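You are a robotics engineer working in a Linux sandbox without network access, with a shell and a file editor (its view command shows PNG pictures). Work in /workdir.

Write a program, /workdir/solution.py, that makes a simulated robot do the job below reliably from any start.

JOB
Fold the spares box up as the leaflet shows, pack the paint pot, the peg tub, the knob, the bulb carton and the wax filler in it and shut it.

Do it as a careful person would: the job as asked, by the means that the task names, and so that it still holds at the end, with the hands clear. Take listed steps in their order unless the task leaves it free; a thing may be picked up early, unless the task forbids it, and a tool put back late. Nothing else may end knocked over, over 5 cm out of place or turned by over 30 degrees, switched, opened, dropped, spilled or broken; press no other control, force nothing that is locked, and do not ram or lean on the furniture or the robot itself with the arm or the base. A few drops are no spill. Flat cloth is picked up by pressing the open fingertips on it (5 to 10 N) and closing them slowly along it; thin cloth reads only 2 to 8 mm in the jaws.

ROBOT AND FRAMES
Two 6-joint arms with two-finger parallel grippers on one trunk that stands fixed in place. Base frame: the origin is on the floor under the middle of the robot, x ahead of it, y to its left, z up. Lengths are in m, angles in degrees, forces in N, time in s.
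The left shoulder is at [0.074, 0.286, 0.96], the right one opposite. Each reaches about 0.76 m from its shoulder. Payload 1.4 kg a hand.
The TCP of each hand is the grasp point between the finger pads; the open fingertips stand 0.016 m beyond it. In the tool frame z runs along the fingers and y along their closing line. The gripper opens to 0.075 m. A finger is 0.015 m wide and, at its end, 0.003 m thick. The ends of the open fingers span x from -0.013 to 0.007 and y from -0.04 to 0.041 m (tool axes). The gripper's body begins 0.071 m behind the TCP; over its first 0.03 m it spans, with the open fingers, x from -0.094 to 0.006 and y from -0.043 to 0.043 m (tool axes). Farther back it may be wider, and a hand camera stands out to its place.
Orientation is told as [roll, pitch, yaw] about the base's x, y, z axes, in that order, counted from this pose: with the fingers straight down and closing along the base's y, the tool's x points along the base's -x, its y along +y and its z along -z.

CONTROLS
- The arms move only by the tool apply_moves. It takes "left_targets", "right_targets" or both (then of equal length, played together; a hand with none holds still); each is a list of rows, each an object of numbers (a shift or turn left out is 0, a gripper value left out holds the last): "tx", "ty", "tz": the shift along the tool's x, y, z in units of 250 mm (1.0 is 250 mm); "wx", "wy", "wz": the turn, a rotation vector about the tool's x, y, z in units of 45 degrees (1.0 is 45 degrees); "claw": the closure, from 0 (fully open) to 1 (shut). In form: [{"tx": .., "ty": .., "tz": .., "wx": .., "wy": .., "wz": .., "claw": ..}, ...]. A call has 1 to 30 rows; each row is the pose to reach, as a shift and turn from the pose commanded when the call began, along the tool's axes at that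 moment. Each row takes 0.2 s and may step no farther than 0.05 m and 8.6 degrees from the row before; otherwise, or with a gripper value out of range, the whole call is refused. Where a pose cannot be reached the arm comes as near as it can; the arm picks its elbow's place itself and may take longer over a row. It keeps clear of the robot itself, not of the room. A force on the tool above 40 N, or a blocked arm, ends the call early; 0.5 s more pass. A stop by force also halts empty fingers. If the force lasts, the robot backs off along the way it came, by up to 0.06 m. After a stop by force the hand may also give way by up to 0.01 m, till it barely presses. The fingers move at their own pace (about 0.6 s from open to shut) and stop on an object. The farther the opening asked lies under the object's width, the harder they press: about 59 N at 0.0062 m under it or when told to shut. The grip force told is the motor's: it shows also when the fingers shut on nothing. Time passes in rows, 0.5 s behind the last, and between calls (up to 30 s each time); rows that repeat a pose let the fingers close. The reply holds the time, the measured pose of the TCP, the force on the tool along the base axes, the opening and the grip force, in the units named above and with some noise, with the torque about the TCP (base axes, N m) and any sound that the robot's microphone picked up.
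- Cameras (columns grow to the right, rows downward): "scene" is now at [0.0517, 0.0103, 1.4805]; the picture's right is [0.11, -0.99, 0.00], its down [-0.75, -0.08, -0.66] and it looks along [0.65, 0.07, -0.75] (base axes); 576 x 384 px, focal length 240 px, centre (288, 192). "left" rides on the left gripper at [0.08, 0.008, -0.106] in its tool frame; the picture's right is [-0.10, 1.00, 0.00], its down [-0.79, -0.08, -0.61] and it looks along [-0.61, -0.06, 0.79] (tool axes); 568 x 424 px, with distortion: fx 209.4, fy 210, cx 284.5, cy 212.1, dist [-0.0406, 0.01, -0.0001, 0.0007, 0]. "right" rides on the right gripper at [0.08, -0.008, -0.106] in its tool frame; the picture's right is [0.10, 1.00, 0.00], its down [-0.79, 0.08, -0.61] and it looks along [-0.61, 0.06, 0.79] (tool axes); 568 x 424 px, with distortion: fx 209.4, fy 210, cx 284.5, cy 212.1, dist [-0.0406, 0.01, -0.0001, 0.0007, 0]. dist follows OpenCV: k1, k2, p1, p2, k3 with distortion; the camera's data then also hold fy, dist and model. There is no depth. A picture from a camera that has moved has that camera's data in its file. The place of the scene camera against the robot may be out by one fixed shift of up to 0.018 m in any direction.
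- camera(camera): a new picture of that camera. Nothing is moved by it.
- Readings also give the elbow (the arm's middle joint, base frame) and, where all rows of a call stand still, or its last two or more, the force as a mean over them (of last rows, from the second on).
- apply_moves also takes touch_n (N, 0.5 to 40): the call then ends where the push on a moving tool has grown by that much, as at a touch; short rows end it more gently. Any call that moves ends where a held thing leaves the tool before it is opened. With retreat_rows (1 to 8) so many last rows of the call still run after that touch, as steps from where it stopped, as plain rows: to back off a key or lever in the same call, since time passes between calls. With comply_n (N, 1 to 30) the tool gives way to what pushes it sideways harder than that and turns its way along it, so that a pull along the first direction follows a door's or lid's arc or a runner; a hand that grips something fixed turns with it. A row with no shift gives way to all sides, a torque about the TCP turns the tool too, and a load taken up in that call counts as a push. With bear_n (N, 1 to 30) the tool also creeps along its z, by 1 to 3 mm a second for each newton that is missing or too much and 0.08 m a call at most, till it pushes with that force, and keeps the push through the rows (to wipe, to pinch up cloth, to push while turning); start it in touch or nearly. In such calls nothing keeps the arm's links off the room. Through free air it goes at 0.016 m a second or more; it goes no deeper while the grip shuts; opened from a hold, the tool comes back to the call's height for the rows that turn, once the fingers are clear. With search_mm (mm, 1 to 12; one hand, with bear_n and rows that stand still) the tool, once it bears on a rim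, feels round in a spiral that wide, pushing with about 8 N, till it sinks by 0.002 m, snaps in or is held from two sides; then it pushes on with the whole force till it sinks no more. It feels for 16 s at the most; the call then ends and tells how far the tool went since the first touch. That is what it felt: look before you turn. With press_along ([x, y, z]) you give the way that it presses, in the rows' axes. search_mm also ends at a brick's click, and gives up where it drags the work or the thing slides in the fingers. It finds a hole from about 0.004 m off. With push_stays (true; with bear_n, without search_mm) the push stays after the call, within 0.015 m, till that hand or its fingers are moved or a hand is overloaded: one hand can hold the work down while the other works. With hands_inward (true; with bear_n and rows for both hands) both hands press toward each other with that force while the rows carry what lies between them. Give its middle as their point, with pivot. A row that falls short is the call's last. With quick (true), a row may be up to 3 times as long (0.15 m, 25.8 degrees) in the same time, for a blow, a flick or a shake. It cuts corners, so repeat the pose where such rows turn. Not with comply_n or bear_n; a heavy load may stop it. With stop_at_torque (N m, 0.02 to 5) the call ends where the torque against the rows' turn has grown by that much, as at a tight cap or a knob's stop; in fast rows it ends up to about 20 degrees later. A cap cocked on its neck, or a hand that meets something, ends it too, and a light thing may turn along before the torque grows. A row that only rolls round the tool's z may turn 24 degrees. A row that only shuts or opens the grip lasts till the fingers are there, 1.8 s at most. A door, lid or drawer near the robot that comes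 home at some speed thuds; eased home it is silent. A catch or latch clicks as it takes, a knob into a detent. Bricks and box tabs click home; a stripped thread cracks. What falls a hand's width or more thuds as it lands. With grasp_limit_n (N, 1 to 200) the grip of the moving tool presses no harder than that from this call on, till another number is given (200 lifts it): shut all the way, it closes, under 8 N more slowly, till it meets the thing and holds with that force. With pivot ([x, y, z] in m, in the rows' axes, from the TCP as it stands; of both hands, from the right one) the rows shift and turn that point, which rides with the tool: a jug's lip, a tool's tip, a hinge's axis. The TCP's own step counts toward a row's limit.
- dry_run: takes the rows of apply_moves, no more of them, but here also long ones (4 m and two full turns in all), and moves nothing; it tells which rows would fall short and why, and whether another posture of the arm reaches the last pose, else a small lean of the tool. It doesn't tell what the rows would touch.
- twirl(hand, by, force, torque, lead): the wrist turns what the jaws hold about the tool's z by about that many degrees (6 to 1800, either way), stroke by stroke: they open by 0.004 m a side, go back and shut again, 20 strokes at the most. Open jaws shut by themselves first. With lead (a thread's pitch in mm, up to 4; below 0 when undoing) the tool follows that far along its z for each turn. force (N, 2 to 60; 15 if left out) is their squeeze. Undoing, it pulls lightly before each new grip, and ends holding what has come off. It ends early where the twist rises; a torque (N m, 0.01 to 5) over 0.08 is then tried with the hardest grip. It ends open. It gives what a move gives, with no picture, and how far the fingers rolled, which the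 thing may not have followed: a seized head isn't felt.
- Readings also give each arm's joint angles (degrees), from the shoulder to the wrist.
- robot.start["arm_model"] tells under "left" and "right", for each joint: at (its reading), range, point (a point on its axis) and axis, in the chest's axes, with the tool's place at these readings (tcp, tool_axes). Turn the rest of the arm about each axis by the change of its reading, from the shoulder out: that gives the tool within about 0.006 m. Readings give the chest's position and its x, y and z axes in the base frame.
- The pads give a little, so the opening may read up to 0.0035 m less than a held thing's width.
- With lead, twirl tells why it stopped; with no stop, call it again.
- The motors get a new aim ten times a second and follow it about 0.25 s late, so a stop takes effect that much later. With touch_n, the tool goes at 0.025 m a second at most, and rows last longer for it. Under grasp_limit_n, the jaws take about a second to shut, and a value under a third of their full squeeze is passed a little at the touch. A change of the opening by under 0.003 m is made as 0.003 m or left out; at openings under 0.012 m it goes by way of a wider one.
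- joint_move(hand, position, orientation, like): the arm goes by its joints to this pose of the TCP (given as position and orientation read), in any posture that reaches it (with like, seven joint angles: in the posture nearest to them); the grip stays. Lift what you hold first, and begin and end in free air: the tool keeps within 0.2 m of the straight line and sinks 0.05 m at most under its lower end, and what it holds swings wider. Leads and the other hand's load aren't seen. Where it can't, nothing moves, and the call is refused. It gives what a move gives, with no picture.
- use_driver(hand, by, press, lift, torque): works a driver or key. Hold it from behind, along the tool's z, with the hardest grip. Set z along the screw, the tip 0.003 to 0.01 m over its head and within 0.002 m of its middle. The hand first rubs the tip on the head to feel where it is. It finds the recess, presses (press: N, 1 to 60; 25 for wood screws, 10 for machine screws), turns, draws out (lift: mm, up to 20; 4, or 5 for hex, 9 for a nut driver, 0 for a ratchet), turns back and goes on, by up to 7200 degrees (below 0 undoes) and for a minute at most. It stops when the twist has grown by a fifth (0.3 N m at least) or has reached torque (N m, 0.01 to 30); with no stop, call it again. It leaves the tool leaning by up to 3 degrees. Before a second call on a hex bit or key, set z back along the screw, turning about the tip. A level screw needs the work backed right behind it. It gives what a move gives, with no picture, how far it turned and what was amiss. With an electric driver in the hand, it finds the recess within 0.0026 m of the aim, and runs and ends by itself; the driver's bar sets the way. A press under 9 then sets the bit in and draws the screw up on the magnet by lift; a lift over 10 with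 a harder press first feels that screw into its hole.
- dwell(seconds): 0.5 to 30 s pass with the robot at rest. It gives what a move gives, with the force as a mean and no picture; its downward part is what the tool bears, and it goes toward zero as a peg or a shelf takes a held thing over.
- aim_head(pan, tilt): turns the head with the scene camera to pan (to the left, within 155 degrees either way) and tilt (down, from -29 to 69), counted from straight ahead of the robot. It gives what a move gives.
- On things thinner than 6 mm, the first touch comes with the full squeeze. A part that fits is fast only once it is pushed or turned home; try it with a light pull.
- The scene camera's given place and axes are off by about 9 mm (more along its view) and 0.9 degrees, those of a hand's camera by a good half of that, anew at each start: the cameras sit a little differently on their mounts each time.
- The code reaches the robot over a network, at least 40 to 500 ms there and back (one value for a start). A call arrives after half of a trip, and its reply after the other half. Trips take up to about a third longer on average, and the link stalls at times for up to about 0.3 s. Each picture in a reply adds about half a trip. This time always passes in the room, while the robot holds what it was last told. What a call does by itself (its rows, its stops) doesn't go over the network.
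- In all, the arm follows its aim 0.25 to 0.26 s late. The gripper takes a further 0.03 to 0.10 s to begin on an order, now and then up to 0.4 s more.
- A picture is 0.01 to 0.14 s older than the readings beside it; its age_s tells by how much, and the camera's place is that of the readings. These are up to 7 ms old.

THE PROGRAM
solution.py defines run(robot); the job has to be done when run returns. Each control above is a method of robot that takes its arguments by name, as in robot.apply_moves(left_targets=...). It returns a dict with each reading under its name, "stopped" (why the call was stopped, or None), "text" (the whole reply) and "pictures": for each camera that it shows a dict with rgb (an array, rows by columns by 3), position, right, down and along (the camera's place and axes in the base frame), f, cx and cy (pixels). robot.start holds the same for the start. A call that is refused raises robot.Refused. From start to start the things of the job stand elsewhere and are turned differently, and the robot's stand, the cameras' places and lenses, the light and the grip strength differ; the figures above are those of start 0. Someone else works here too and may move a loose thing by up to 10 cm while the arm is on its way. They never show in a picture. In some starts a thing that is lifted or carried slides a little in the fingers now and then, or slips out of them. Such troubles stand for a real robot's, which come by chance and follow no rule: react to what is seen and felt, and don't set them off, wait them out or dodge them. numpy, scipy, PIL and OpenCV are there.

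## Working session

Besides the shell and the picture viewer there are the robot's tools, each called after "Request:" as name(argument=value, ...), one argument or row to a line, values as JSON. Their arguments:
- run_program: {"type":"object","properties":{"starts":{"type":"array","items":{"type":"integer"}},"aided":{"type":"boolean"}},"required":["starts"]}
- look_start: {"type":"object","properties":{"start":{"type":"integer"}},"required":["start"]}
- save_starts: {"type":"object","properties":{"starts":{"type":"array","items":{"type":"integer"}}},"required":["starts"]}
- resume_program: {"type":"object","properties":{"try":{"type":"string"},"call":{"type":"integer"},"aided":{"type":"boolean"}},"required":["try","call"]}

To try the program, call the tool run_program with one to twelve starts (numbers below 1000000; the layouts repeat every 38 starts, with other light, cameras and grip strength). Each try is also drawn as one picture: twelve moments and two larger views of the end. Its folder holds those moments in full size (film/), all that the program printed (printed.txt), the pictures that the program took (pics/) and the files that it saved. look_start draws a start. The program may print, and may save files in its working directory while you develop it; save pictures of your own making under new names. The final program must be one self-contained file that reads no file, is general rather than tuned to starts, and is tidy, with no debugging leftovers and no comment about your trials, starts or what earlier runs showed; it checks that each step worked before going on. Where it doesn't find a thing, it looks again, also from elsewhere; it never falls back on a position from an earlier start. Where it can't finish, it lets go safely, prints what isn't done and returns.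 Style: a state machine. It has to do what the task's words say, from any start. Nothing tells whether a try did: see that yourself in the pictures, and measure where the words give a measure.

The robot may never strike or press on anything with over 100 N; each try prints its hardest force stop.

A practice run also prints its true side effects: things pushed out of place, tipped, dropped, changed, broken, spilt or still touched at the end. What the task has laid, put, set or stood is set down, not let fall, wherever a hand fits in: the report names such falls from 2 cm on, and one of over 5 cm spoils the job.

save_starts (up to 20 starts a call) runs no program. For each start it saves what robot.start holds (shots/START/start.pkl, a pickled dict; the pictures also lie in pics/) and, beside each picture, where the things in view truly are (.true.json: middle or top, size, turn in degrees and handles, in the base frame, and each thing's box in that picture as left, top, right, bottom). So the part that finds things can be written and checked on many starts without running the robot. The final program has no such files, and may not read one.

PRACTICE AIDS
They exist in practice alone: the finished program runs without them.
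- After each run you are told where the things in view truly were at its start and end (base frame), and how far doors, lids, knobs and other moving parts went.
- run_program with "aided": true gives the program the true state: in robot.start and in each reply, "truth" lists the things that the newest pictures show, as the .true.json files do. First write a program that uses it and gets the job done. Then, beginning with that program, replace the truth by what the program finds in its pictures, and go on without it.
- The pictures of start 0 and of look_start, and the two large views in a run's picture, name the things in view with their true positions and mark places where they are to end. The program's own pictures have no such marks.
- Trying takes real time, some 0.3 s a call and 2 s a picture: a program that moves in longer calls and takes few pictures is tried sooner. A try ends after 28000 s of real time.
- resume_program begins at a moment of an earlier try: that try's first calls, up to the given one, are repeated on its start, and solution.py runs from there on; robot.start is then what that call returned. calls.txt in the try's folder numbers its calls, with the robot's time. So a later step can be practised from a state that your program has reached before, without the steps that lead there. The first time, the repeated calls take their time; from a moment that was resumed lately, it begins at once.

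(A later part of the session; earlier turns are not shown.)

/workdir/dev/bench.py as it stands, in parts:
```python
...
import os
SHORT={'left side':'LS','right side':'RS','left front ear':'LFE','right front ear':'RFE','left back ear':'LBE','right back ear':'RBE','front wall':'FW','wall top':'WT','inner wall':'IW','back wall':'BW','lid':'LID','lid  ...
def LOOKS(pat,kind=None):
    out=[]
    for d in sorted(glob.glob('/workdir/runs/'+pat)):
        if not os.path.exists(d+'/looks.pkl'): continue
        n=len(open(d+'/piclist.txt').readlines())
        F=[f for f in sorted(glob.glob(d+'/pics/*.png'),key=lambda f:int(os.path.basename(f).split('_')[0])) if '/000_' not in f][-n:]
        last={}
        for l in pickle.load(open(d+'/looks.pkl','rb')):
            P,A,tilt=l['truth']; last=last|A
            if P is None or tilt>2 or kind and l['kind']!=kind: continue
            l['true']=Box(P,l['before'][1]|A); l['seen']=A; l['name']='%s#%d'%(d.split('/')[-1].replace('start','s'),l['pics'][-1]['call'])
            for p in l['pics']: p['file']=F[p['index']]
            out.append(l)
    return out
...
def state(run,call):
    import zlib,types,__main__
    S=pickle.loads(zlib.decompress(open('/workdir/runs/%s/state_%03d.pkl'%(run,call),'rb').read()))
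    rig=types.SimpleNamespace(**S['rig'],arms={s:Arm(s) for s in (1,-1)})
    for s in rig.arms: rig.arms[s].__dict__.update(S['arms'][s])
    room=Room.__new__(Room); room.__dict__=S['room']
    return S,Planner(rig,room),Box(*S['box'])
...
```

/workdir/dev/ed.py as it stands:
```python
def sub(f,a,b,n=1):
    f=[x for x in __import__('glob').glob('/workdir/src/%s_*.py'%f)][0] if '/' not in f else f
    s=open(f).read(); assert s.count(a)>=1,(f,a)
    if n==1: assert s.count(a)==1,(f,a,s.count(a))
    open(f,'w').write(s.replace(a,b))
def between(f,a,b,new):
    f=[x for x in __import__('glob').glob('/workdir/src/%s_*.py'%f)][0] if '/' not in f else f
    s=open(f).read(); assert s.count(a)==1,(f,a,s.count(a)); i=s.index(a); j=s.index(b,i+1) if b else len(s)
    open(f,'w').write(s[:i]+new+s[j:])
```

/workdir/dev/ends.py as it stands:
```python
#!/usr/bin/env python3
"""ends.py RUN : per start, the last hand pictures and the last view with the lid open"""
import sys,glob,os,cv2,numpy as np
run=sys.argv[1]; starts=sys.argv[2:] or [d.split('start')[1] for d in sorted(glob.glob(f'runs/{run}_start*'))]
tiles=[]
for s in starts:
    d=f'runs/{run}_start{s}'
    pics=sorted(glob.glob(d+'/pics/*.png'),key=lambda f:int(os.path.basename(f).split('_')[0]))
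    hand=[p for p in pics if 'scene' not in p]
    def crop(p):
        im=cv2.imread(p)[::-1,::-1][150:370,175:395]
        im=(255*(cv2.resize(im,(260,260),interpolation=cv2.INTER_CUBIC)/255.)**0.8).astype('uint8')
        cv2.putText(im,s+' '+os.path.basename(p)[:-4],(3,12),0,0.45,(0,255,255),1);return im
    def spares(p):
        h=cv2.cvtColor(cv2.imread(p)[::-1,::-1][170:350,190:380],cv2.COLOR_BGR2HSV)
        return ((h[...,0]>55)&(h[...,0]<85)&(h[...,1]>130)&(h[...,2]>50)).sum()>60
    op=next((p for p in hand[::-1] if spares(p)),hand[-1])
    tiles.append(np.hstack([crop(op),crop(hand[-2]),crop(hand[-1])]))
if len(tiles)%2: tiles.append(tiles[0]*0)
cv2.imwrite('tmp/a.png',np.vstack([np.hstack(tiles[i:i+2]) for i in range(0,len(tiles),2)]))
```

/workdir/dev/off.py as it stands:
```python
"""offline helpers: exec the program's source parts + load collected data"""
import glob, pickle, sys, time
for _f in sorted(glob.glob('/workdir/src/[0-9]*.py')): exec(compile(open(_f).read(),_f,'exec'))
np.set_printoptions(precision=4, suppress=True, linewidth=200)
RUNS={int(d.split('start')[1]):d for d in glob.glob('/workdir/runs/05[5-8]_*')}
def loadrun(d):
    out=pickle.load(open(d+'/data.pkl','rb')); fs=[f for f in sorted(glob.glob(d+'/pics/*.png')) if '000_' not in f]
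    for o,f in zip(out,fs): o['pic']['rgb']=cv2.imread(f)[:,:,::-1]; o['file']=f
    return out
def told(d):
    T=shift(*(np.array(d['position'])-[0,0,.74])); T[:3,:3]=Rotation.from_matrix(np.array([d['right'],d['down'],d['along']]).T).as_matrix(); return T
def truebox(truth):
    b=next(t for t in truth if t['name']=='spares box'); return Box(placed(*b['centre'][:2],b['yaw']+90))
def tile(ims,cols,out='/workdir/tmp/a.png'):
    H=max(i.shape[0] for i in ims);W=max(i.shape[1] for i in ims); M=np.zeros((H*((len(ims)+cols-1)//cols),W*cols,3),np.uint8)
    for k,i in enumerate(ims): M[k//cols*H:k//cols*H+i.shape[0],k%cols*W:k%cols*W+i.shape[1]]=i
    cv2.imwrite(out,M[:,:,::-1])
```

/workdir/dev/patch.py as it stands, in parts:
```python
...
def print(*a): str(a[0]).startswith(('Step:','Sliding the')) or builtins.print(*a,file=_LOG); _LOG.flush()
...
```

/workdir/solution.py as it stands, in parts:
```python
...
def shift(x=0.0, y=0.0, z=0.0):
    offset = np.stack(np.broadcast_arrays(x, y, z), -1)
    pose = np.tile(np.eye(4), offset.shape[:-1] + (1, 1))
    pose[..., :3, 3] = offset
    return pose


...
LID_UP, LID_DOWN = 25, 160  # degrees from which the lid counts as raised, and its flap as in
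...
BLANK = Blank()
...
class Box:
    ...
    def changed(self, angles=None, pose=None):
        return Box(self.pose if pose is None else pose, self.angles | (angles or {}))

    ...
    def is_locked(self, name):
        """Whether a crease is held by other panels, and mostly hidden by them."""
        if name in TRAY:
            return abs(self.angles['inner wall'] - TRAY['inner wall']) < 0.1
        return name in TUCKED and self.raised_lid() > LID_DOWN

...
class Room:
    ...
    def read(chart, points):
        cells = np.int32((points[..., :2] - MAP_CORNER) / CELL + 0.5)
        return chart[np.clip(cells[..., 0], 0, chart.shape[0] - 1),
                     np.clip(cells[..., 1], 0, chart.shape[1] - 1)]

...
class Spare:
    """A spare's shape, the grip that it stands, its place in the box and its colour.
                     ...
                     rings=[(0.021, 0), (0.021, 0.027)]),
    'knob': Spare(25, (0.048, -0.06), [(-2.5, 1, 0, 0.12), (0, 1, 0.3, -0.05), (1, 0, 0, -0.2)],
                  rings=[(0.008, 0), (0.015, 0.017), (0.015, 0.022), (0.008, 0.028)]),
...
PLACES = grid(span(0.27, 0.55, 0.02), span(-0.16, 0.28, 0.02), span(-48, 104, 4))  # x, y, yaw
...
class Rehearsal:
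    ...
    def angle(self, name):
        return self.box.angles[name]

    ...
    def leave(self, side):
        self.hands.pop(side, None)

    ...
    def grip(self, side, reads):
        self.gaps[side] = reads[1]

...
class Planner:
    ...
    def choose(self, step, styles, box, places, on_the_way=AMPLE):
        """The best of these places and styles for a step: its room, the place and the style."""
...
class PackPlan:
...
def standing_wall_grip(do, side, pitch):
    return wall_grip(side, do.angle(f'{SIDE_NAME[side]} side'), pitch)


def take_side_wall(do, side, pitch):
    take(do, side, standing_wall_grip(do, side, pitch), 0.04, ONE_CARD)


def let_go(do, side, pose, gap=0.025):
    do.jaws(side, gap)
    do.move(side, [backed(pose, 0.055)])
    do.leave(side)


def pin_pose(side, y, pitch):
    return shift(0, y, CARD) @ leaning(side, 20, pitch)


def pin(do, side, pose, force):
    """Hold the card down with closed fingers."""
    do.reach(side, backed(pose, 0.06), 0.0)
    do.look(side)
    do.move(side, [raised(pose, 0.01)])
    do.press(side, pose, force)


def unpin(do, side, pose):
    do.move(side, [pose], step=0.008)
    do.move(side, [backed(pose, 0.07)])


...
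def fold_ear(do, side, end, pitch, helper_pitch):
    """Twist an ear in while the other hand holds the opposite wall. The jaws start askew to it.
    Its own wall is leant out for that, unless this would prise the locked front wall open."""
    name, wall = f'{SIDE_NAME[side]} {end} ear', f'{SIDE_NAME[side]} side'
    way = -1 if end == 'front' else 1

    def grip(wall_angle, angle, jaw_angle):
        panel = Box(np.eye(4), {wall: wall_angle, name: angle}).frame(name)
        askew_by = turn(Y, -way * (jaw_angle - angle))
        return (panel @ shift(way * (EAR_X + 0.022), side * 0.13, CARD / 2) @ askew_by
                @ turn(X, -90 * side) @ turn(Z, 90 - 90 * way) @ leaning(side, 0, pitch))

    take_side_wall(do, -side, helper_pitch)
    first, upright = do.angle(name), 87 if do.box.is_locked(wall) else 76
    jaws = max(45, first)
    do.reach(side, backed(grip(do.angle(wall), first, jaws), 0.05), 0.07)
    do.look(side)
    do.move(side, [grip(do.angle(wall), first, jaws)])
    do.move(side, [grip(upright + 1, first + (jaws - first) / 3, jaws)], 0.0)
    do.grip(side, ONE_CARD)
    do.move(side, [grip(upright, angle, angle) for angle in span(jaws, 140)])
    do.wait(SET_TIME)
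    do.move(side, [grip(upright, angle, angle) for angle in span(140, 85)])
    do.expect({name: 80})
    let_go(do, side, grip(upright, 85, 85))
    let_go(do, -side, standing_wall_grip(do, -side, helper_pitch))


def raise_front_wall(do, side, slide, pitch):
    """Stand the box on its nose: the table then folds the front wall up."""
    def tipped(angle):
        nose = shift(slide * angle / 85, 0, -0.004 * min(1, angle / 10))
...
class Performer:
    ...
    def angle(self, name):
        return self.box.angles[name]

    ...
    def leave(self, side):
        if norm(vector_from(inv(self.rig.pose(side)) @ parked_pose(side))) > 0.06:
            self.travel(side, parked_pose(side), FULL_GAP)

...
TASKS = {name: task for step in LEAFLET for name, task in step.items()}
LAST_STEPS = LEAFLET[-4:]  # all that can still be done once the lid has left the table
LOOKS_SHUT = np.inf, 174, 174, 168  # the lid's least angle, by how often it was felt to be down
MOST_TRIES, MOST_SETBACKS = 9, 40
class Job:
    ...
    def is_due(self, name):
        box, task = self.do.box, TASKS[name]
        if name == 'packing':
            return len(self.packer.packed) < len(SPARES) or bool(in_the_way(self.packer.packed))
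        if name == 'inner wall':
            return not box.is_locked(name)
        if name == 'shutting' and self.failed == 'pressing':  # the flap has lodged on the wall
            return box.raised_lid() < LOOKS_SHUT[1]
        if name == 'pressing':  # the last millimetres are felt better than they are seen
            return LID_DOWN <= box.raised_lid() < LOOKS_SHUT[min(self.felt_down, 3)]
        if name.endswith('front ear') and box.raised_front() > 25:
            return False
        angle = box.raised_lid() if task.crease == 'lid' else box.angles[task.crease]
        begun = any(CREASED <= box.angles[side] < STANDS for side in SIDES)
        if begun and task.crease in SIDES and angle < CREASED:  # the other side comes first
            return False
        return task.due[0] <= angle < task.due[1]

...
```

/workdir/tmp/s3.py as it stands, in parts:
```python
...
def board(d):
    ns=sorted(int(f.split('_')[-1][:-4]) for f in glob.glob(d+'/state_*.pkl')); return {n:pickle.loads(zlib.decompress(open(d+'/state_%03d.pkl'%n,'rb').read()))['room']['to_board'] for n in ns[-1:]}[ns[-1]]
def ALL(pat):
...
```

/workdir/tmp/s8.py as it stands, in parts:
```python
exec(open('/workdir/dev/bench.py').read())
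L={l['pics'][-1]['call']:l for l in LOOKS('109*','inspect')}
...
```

```bash
cd /workdir; cat > /tmp/e.py <<'E'
exec(open('/workdir/dev/ed.py').read())
sub('6','''    Its own wall is leant out for that, unless this would prise the locked front wall open."""''',
'''    Its own wall is leant out for that, unless this would prise the locked front wall open. Where
    the back wall stands up in the ear's way, the other hand holds that down instead."""''')
sub('6','''    take_side_wall(do, -side, helper_pitch)
    first, upright = do.angle(name), 87 if do.box.is_locked(wall) else 76
    jaws = max(45, first)
''','''    first, upright = do.angle(name), 87 if do.box.is_locked(wall) else 76
    jaws = max(45, first)
    blocked = end == 'back' and first < 15 and do.angle('back wall') > 6
    pinned = shift(0.115) @ pin_pose(-side, -side * 0.065, helper_pitch)
    if blocked:
        pin(do, -side, pinned, 10)
    else:
        take_side_wall(do, -side, helper_pitch)
''')
sub('6','''    let_go(do, side, grip(upright, 85, 85))
    let_go(do, -side, standing_wall_grip(do, -side, helper_pitch))
''','''    let_go(do, side, grip(upright, 85, 85))
    if blocked:
        unpin(do, -side, pinned)
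        do.leave(-side)
    else:
        let_go(do, -side, standing_wall_grip(do, -side, helper_pitch))
''')
sub('9',"LOOKS_SHUT = np.inf, 174, 174, 168  # the lid's least angle, by how often it was felt to be down",
 "LOOKS_SHUT = np.inf, 174, 174, 168, LID_DOWN  # the least angle, by how often it was felt down")
sub('9',"LOOKS_SHUT[min(self.felt_down, 3)]","LOOKS_SHUT[min(self.felt_down, 4)]")
sub('3b',"'knob': Spare(25,","'knob': Spare(35,")
E
python3 /tmp/e.py; cat > tmp/s12.py <<'E'
exec(open('/workdir/dev/bench.py').read())
d='107_start228'; ns=sorted(int(f.split('_')[-1][:-4]) for f in glob.glob('/workdir/runs/'+d+'/state_*.pkl'))
S,pl,box=state(d,ns[4])
for bw in (3,8):
  b=box.changed(dict.fromkeys(BLANK.names,0.0)|{'left side':76,'right side':70,'left front ear':80,'right front ear':80,'back wall':bw})
  for n in ('left back ear','right back ear'):
    t=TASKS[n]; r=pl.choose(t.step,t.styles,b,places=PLACES[::7]); print(bw,n,round(r[0],3),r[1],r[2])
E
timeout 50 python3 tmp/s12.py; dev/build final; awk 'length>100' solution.py | wc -l; python3 -c "import solution"; diff solution_110.py solution.py | wc -l
```

```text
3 left back ear 0.028 [0.4007 0.0122 4.    ] {'pitch': 0, 'helper_pitch': 20}
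3 right back ear 0.028 [ 0.4193  0.0313 -4.    ] {'pitch': 0, 'helper_pitch': 20}
8 left back ear 0.028 [0.4007 0.0122 4.    ] {'pitch': 0, 'helper_pitch': 20}
8 right back ear 0.028 [ 0.4193  0.0313 -4.    ] {'pitch': 0, 'helper_pitch': 20}
0
34
```

Request:
run_program(
  starts=[306,307,308,316],
  aided=false,
)

```text
start 306: the program ran to its end; ended at 1874 s after 869 calls; force stops 0; side effects: none; picture: runs/111_start306/film.png
truly, at the start (base frame, m): spares box middle [0.39, 0.115, 0.741], turned -103.0 degrees; paint pot middle [0.747, -0.27, 0.77], turned -131.0 degrees; spares box inside top [0.392, 0.115, 0.743], turned -103.0 degrees; peg tub middle [0.675, -0.319, 0.765], turned -131.0 degrees; knob middle [0.681, -0.213, 0.766], turned -131.0 degrees; bulb carton middle [0.605, -0.255, 0.768], turned -123.0 degrees; wax filler middle [0.591, -0.161, 0.762], turned -136.0 degrees; spares box right front ear middle [0.26, 0.012, 0.741], turned to -0.0 degrees (shut 90.0, open 0.0); spares box front wall middle [0.292, 0.138, 0.741], turned to -0.0 degrees (shut 90.0, open 0.0); spares box wall top middle [0.266, 0.145, 0.741], turned to -0.0 degrees (shut 90.0, open 0.0); spares box right side middle [0.36, -0.012, 0.741], turned to 0.0 degrees (shut 90.0, open 0.0); spares box inner wall middle [0.241, 0.151, 0.741], turned to -0.0 degrees (shut 90.0, open 0.0); spares box right back ear middle [0.457, -0.034, 0.741], turned to 0.0 degrees (shut 90.0, open 0.0); spares box back wall middle [0.488, 0.092, 0.741], turned to -0.0 degrees (shut 90.0, open 0.0); spares box left front ear middle [0.321, 0.265, 0.741], turned to -0.0 degrees (shut 90.0, open 0.0); spares box left side middle [0.42, 0.242, 0.741], turned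 to 0.0 degrees (shut 90.0, open 0.0)
truly, at the end (base frame, m): 
truly, parts that move: spares box right front ear turns from 90 (shut) to 0 (open) degrees: -0 at the start, -0.7 to 139.1 on the way, 89.6 at the end; spares box front wall turns from 90 (shut) to 0 (open) degrees: -0 at the start, -0 to 90.9 on the way, 89.5 at the end; spares box wall top turns from 90 (shut) to 0 (open) degrees: -0 at the start, -0 to 98.6 on the way, 81.4 at the end; spares box right side turns from 90 (shut) to 0 (open) degrees: 0 at the start, 0 to 134.8 on the way, 89.6 at the end; spares box inner wall turns from 90 (shut) to 0 (open) degrees: -0 at the start, -0 to 109.3 on the way, 97.7 at the end; spares box right back ear turns from 90 (shut) to 0 (open) degrees: 0 at the start, -0.7 to 137.4 on the way, 90 at the end; spares box back wall turns from 90 (shut) to 0 (open) degrees: -0 at the start, -1.4 to 90.5 on the way, 89.1 at the end; spares box left front ear turns from 90 (shut) to 0 (open) degrees: -0 at the start, -1.3 to 138.4 on the way, 89.6 at the end
Sliding the box for: left side.
Step: left side.
Step: right side.
Step: right side.
Step: left front ear.
Step: left back ear.
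Step: right front ear.
Sliding the box for: right back ear.
Step: right back ear.
Step: front wall.
Sliding the box for: inner wall.
Step: inner wall.
Step: left lid wing.
Sliding the box for: lid flap.
Step: lid flap.
Sliding the box for: right lid wing.
Step: right lid wing.
Step: left lid wing further.
Step: right lid wing further.
Step: back wall.
Step: wax filler.
Step: bulb carton.
Step: knob.
Step: peg tub.
Step: paint pot.
Step: paint pot.
Sliding the box for: shutting.
Step: shutting.
Step: pressing.
Done: the box is folded, packed and shut.

start 307: the program ran to its end; ended at 1799 s after 915 calls; force stops 0; side effects: none; picture: runs/111_start307/film.png
truly, at the start (base frame, m): spares box middle [0.397, 0.215, 0.741], turned -80.0 degrees; paint pot middle [0.462, -0.095, 0.77], turned 35.0 degrees; spares box inside top [0.398, 0.215, 0.743], turned -80.0 degrees; peg tub middle [0.544, -0.064, 0.765], turned 35.0 degrees; knob middle [0.512, -0.166, 0.766], turned 35.0 degrees; bulb carton middle [0.597, -0.143, 0.768], turned 43.0 degrees; wax filler middle [0.588, -0.238, 0.762], turned 30.0 degrees; spares box right front ear middle [0.319, 0.069, 0.741], turned to -0.0 degrees (shut 90.0, open 0.0); spares box front wall middle [0.298, 0.197, 0.741], turned to -0.0 degrees (shut 90.0, open 0.0); spares box wall top middle [0.271, 0.192, 0.741], turned to -0.0 degrees (shut 90.0, open 0.0); spares box inner wall middle [0.246, 0.187, 0.741], turned to -0.0 degrees (shut 90.0, open 0.0); spares box right side middle [0.42, 0.087, 0.741], turned to 0.0 degrees (shut 90.0, open 0.0); spares box left front ear middle [0.272, 0.324, 0.741], turned to -0.0 degrees (shut 90.0, open 0.0); spares box right back ear middle [0.518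, 0.105, 0.741], turned to 0.0 degrees (shut 90.0, open 0.0); spares box back wall middle [0.495, 0.233, 0.741], turned to -0.0 degrees (shut 90.0, open 0.0); spares box left side middle [0.373, 0.343, 0.741], turned to 0.0 degrees (shut 90.0, open 0.0)
truly, at the end (base frame, m): spares box inside top [0.484, 0.125, 0.743], turned -60.0 degrees; spares box left side middle [0.43, 0.217, 0.765], turned to 89.7 degrees (shut 90.0, open 0.0); spares box left lid wing middle [0.436, 0.216, 0.767], turned to 87.8 degrees (shut 90.0, open 0.0)
truly, parts that move: spares box right front ear turns from 90 (shut) to 0 (open) degrees: -0 at the start, -1.2 to 138 on the way, 89.6 at the end; spares box front wall turns from 90 (shut) to 0 (open) degrees: -0 at the start, -0 to 91 on the way, 89.4 at the end; spares box wall top turns from 90 (shut) to 0 (open) degrees: -0 at the start, -0 to 98.7 on the way, 83.6 at the end; spares box inner wall turns from 90 (shut) to 0 (open) degrees: -0 at the start, -0 to 109 on the way, 95.5 at the end; spares box right side turns from 90 (shut) to 0 (open) degrees: 0 at the start, 0 to 135.2 on the way, 89.7 at the end; spares box left front ear turns from 90 (shut) to 0 (open) degrees: -0 at the start, -2.4 to 138 on the way, 89.6 at the end; spares box right back ear turns from 90 (shut) to 0 (open) degrees: 0 at the start, -2.7 to 138.9 on the way, 90 at the end; spares box back wall turns from 90 (shut) to 0 (open) degrees: -0 at the start, -2 to 90.5 on the way, 87.5 at the end
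Sliding the box for: left side.
Step: left side.
Step: right side.
Step: right side.
Step: left front ear.
Step: right front ear.
Step: left back ear.
Sliding the box for: right back ear.
Step: right back ear.
Step: front wall.
Sliding the box for: inner wall.
Step: inner wall.
Sliding the box for: lid flap.
Step: lid flap.
Sliding the box for: left lid wing.
Step: left lid wing.
Sliding the box for: right lid wing.
Step: right lid wing.
Step: left lid wing further.
Step: right lid wing further.
Sliding the box for: back wall.
Step: back wall.
Step: paint pot.
Step: peg tub.
Step: knob.
Step: bulb carton.
Step: wax filler.
Sliding the box for: shutting.
Step: shutting.
Step: pressing.
Done: the box is folded, packed and shut.

start 308: the program ran to its end; ended at 1910 s after 891 calls; force stops 0; side effects: none; picture: runs/111_start308/film.png
truly, at the start (base frame, m): spares box middle [0.382, 0.057, 0.741], turned -77.0 degrees; paint pot middle [0.702, -0.299, 0.77], turned -142.0 degrees; spares box inside top [0.384, 0.057, 0.743], turned -77.0 degrees; peg tub middle [0.622, -0.332, 0.765], turned -142.0 degrees; knob middle [0.649, -0.23, 0.766], turned -142.0 degrees; bulb carton middle [0.566, -0.256, 0.768], turned -134.0 degrees; wax filler middle [0.571, -0.16, 0.762], turned -147.0 degrees; spares box wall top middle [0.258, 0.029, 0.741], turned to -0.0 degrees (shut 90.0, open 0.0); spares box front wall middle [0.285, 0.035, 0.741], turned to -0.0 degrees (shut 90.0, open 0.0); spares box inner wall middle [0.233, 0.023, 0.741], turned to 0.0 degrees (shut 90.0, open 0.0); spares box right front ear middle [0.311, -0.093, 0.741], turned to -0.0 degrees (shut 90.0, open 0.0); spares box left front ear middle [0.254, 0.161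, 0.741], turned to -0.0 degrees (shut 90.0, open 0.0); spares box right side middle [0.411, -0.07, 0.741], turned to 0.0 degrees (shut 90.0, open 0.0); spares box left side middle [0.354, 0.184, 0.741], turned to 0.0 degrees (shut 90.0, open 0.0); spares box back wall middle [0.48, 0.079, 0.741], turned to -0.0 degrees (shut 90.0, open 0.0); spares box right back ear middle [0.508, -0.048, 0.741], turned to 0.0 degrees (shut 90.0, open 0.0)
truly, at the end (base frame, m): spares box inside top [0.462, 0.124, 0.743], turned -52.0 degrees; spares box left lid wing middle [0.402, 0.208, 0.768], turned to 87.8 degrees (shut 90.0, open 0.0); spares box left side middle [0.395, 0.208, 0.765], turned to 89.9 degrees (shut 90.0, open 0.0)
truly, parts that move: spares box wall top turns from 90 (shut) to 0 (open) degrees: -0 at the start, -0.1 to 98.5 on the way, 79.9 at the end; spares box front wall turns from 90 (shut) to 0 (open) degrees: -0 at the start, -0 to 90.8 on the way, 89.5 at the end; spares box inner wall turns from 90 (shut) to 0 (open) degrees: 0 at the start, 0 to 111.5 on the way, 99.1 at the end; spares box right front ear turns from 90 (shut) to 0 (open) degrees: -0 at the start, -1.7 to 139.6 on the way, 89.6 at the end; spares box left front ear turns from 90 (shut) to 0 (open) degrees: -0 at the start, -1.5 to 133.7 on the way, 89.6 at the end; spares box right side turns from 90 (shut) to 0 (open) degrees: 0 at the start, 0 to 135.6 on the way, 89.6 at the end; spares box left side turns from 90 (shut) to 0 (open) degrees: 0 at the start, 0 to 135.4 on the way, 89.9 at the end; spares box back wall turns from 90 (shut) to 0 (open) degrees: -0 at the start, -0 to 90.5 on the way, 87.4 at the end
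Step: left side.
Step: right side.
Step: right side.
Step: left back ear.
Step: right front ear.
Step: left front ear.
Sliding the box for: right back ear.
Step: right back ear.
Step: front wall.
Sliding the box for: inner wall.
Step: inner wall.
Sliding the box for: lid flap.
Step: lid flap.
Sliding the box for: left lid wing.
Step: left lid wing.
Sliding the box for: right lid wing.
Step: right lid wing.
Step: left lid wing further.
Sliding the box for: right lid wing further.
Step: right lid wing further.
Step: back wall.
Sliding the box for: packing.
Step: wax filler.
Step: bulb carton.
Step: knob.
Step: peg tub.
Step: paint pot.
Step: paint pot.
Sliding the box for: shutting.
Step: shutting.
Step: pressing.
Done: the box is folded, packed and shut.

start 316: the program ran to its end; ended at 2202 s after 1092 calls; force stops 0; side effects: none; picture: runs/111_start316/film.png
truly, at the start (base frame, m): spares box middle [0.418, 0.29, 0.741], turned -112.0 degrees; paint pot middle [0.639, -0.123, 0.77], turned -132.0 degrees; spares box inside top [0.42, 0.29, 0.743], turned -112.0 degrees; peg tub middle [0.567, -0.171, 0.765], turned -132.0 degrees; knob middle [0.575, -0.065, 0.766], turned -132.0 degrees; bulb carton middle [0.498, -0.106, 0.768], turned -124.0 degrees; wax filler middle [0.484, -0.011, 0.762], turned -137.0 degrees; spares box right side middle [0.369, 0.17, 0.741], turned to 0.0 degrees (shut 90.0, open 0.0); spares box right front ear middle [0.274, 0.208, 0.741], turned to -0.0 degrees (shut 90.0, open 0.0); spares box right back ear middle [0.462, 0.133, 0.741], turned to 0.0 degrees (shut 90.0, open 0.0); spares box front wall middle [0.325, 0.328, 0.741], turned to -0.0 degrees (shut 90.0, open 0.0); spares box wall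 top middle [0.3, 0.338, 0.741], turned to -0.0 degrees (shut 90.0, open 0.0); spares box back wall middle [0.511, 0.253, 0.741], turned to -0.0 degrees (shut 90.0, open 0.0); spares box inner wall middle [0.276, 0.348, 0.741], turned to 0.0 degrees (shut 90.0, open 0.0); spares box right lid wing middle [0.557, 0.105, 0.741], turned to 0.0 degrees (shut 90.0, open 0.0); spares box lid middle [0.599, 0.217, 0.741], turned to 0.0 degrees (shut 90.0, open 0.0)
truly, at the end (base frame, m): spares box left side middle [0.402, 0.252, 0.765], turned to 89.6 degrees (shut 90.0, open 0.0); spares box left lid wing middle [0.408, 0.251, 0.768], turned to 87.7 degrees (shut 90.0, open 0.0); spares box lid middle [0.468, 0.168, 0.786], turned to 94.4 degrees (shut 90.0, open 0.0)
truly, parts that move: spares box right side turns from 90 (shut) to 0 (open) degrees: 0 at the start, -0.1 to 135.4 on the way, 89.6 at the end; spares box right front ear turns from 90 (shut) to 0 (open) degrees: -0 at the start, -1.5 to 138.6 on the way, 89.6 at the end; spares box right back ear turns from 90 (shut) to 0 (open) degrees: 0 at the start, -3.1 to 139 on the way, 85.8 at the end; spares box front wall turns from 90 (shut) to 0 (open) degrees: -0 at the start, -0 to 90.8 on the way, 89.4 at the end; spares box wall top turns from 90 (shut) to 0 (open) degrees: -0 at the start, -0 to 98.5 on the way, 84.1 at the end; spares box back wall turns from 90 (shut) to 0 (open) degrees: -0 at the start, -1.2 to 90.5 on the way, 87.4 at the end; spares box inner wall turns from 90 (shut) to 0 (open) degrees: 0 at the start, 0 to 110.1 on the way, 95.3 at the end; spares box right lid wing turns from 90 (shut) to 0 (open) degrees: 0 at the start, 0 to 146.5 on the way, 87.7 at the end
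Sliding the box for: left side.
Sliding the box for: left side.
Sliding the box for: left side.
Sliding the box for: left side.
Sliding the box for: left side.
Step: left side.
Setback: the right hand has slipped off the card.
Step: left side.
Sliding the box for: right side.
Step: right side.
Sliding the box for: right side.
Step: right side.
Step: left back ear.
Sliding the box for: left front ear.
Step: left front ear.
Step: right front ear.
Sliding the box for: right back ear.
Step: right back ear.
Sliding the box for: front wall.
Step: front wall.
Sliding the box for: inner wall.
Step: inner wall.
Sliding the box for: lid flap.
Step: lid flap.
Sliding the box for: left lid wing.
Step: left lid wing.
Sliding the box for: right lid wing.
Step: right lid wing.
Step: left lid wing further.
Sliding the box for: right lid wing further.
Step: right lid wing further.
Sliding the box for: back wall.
Step: back wall.
Step: wax filler.
Step: bulb carton.
Step: knob.
Step: peg tub.
Step: paint pot.
Sliding the box for: shutting.
Step: shutting.
Step: pressing.
Done: the box is folded, packed and shut.
```

```bash
cd /workdir; timeout 20 python3 dev/ends.py 111; cmp solution.py runs/111_start316/solution.py && echo same
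```

```text
same
```

View /workdir/tmp/a.png

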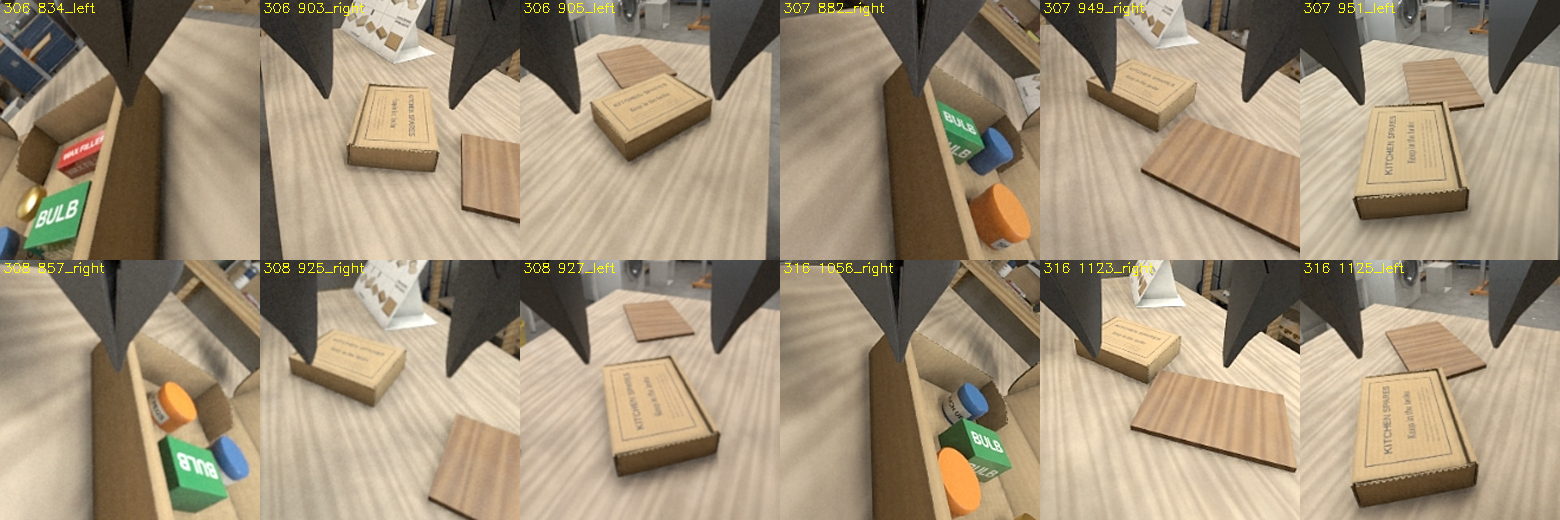

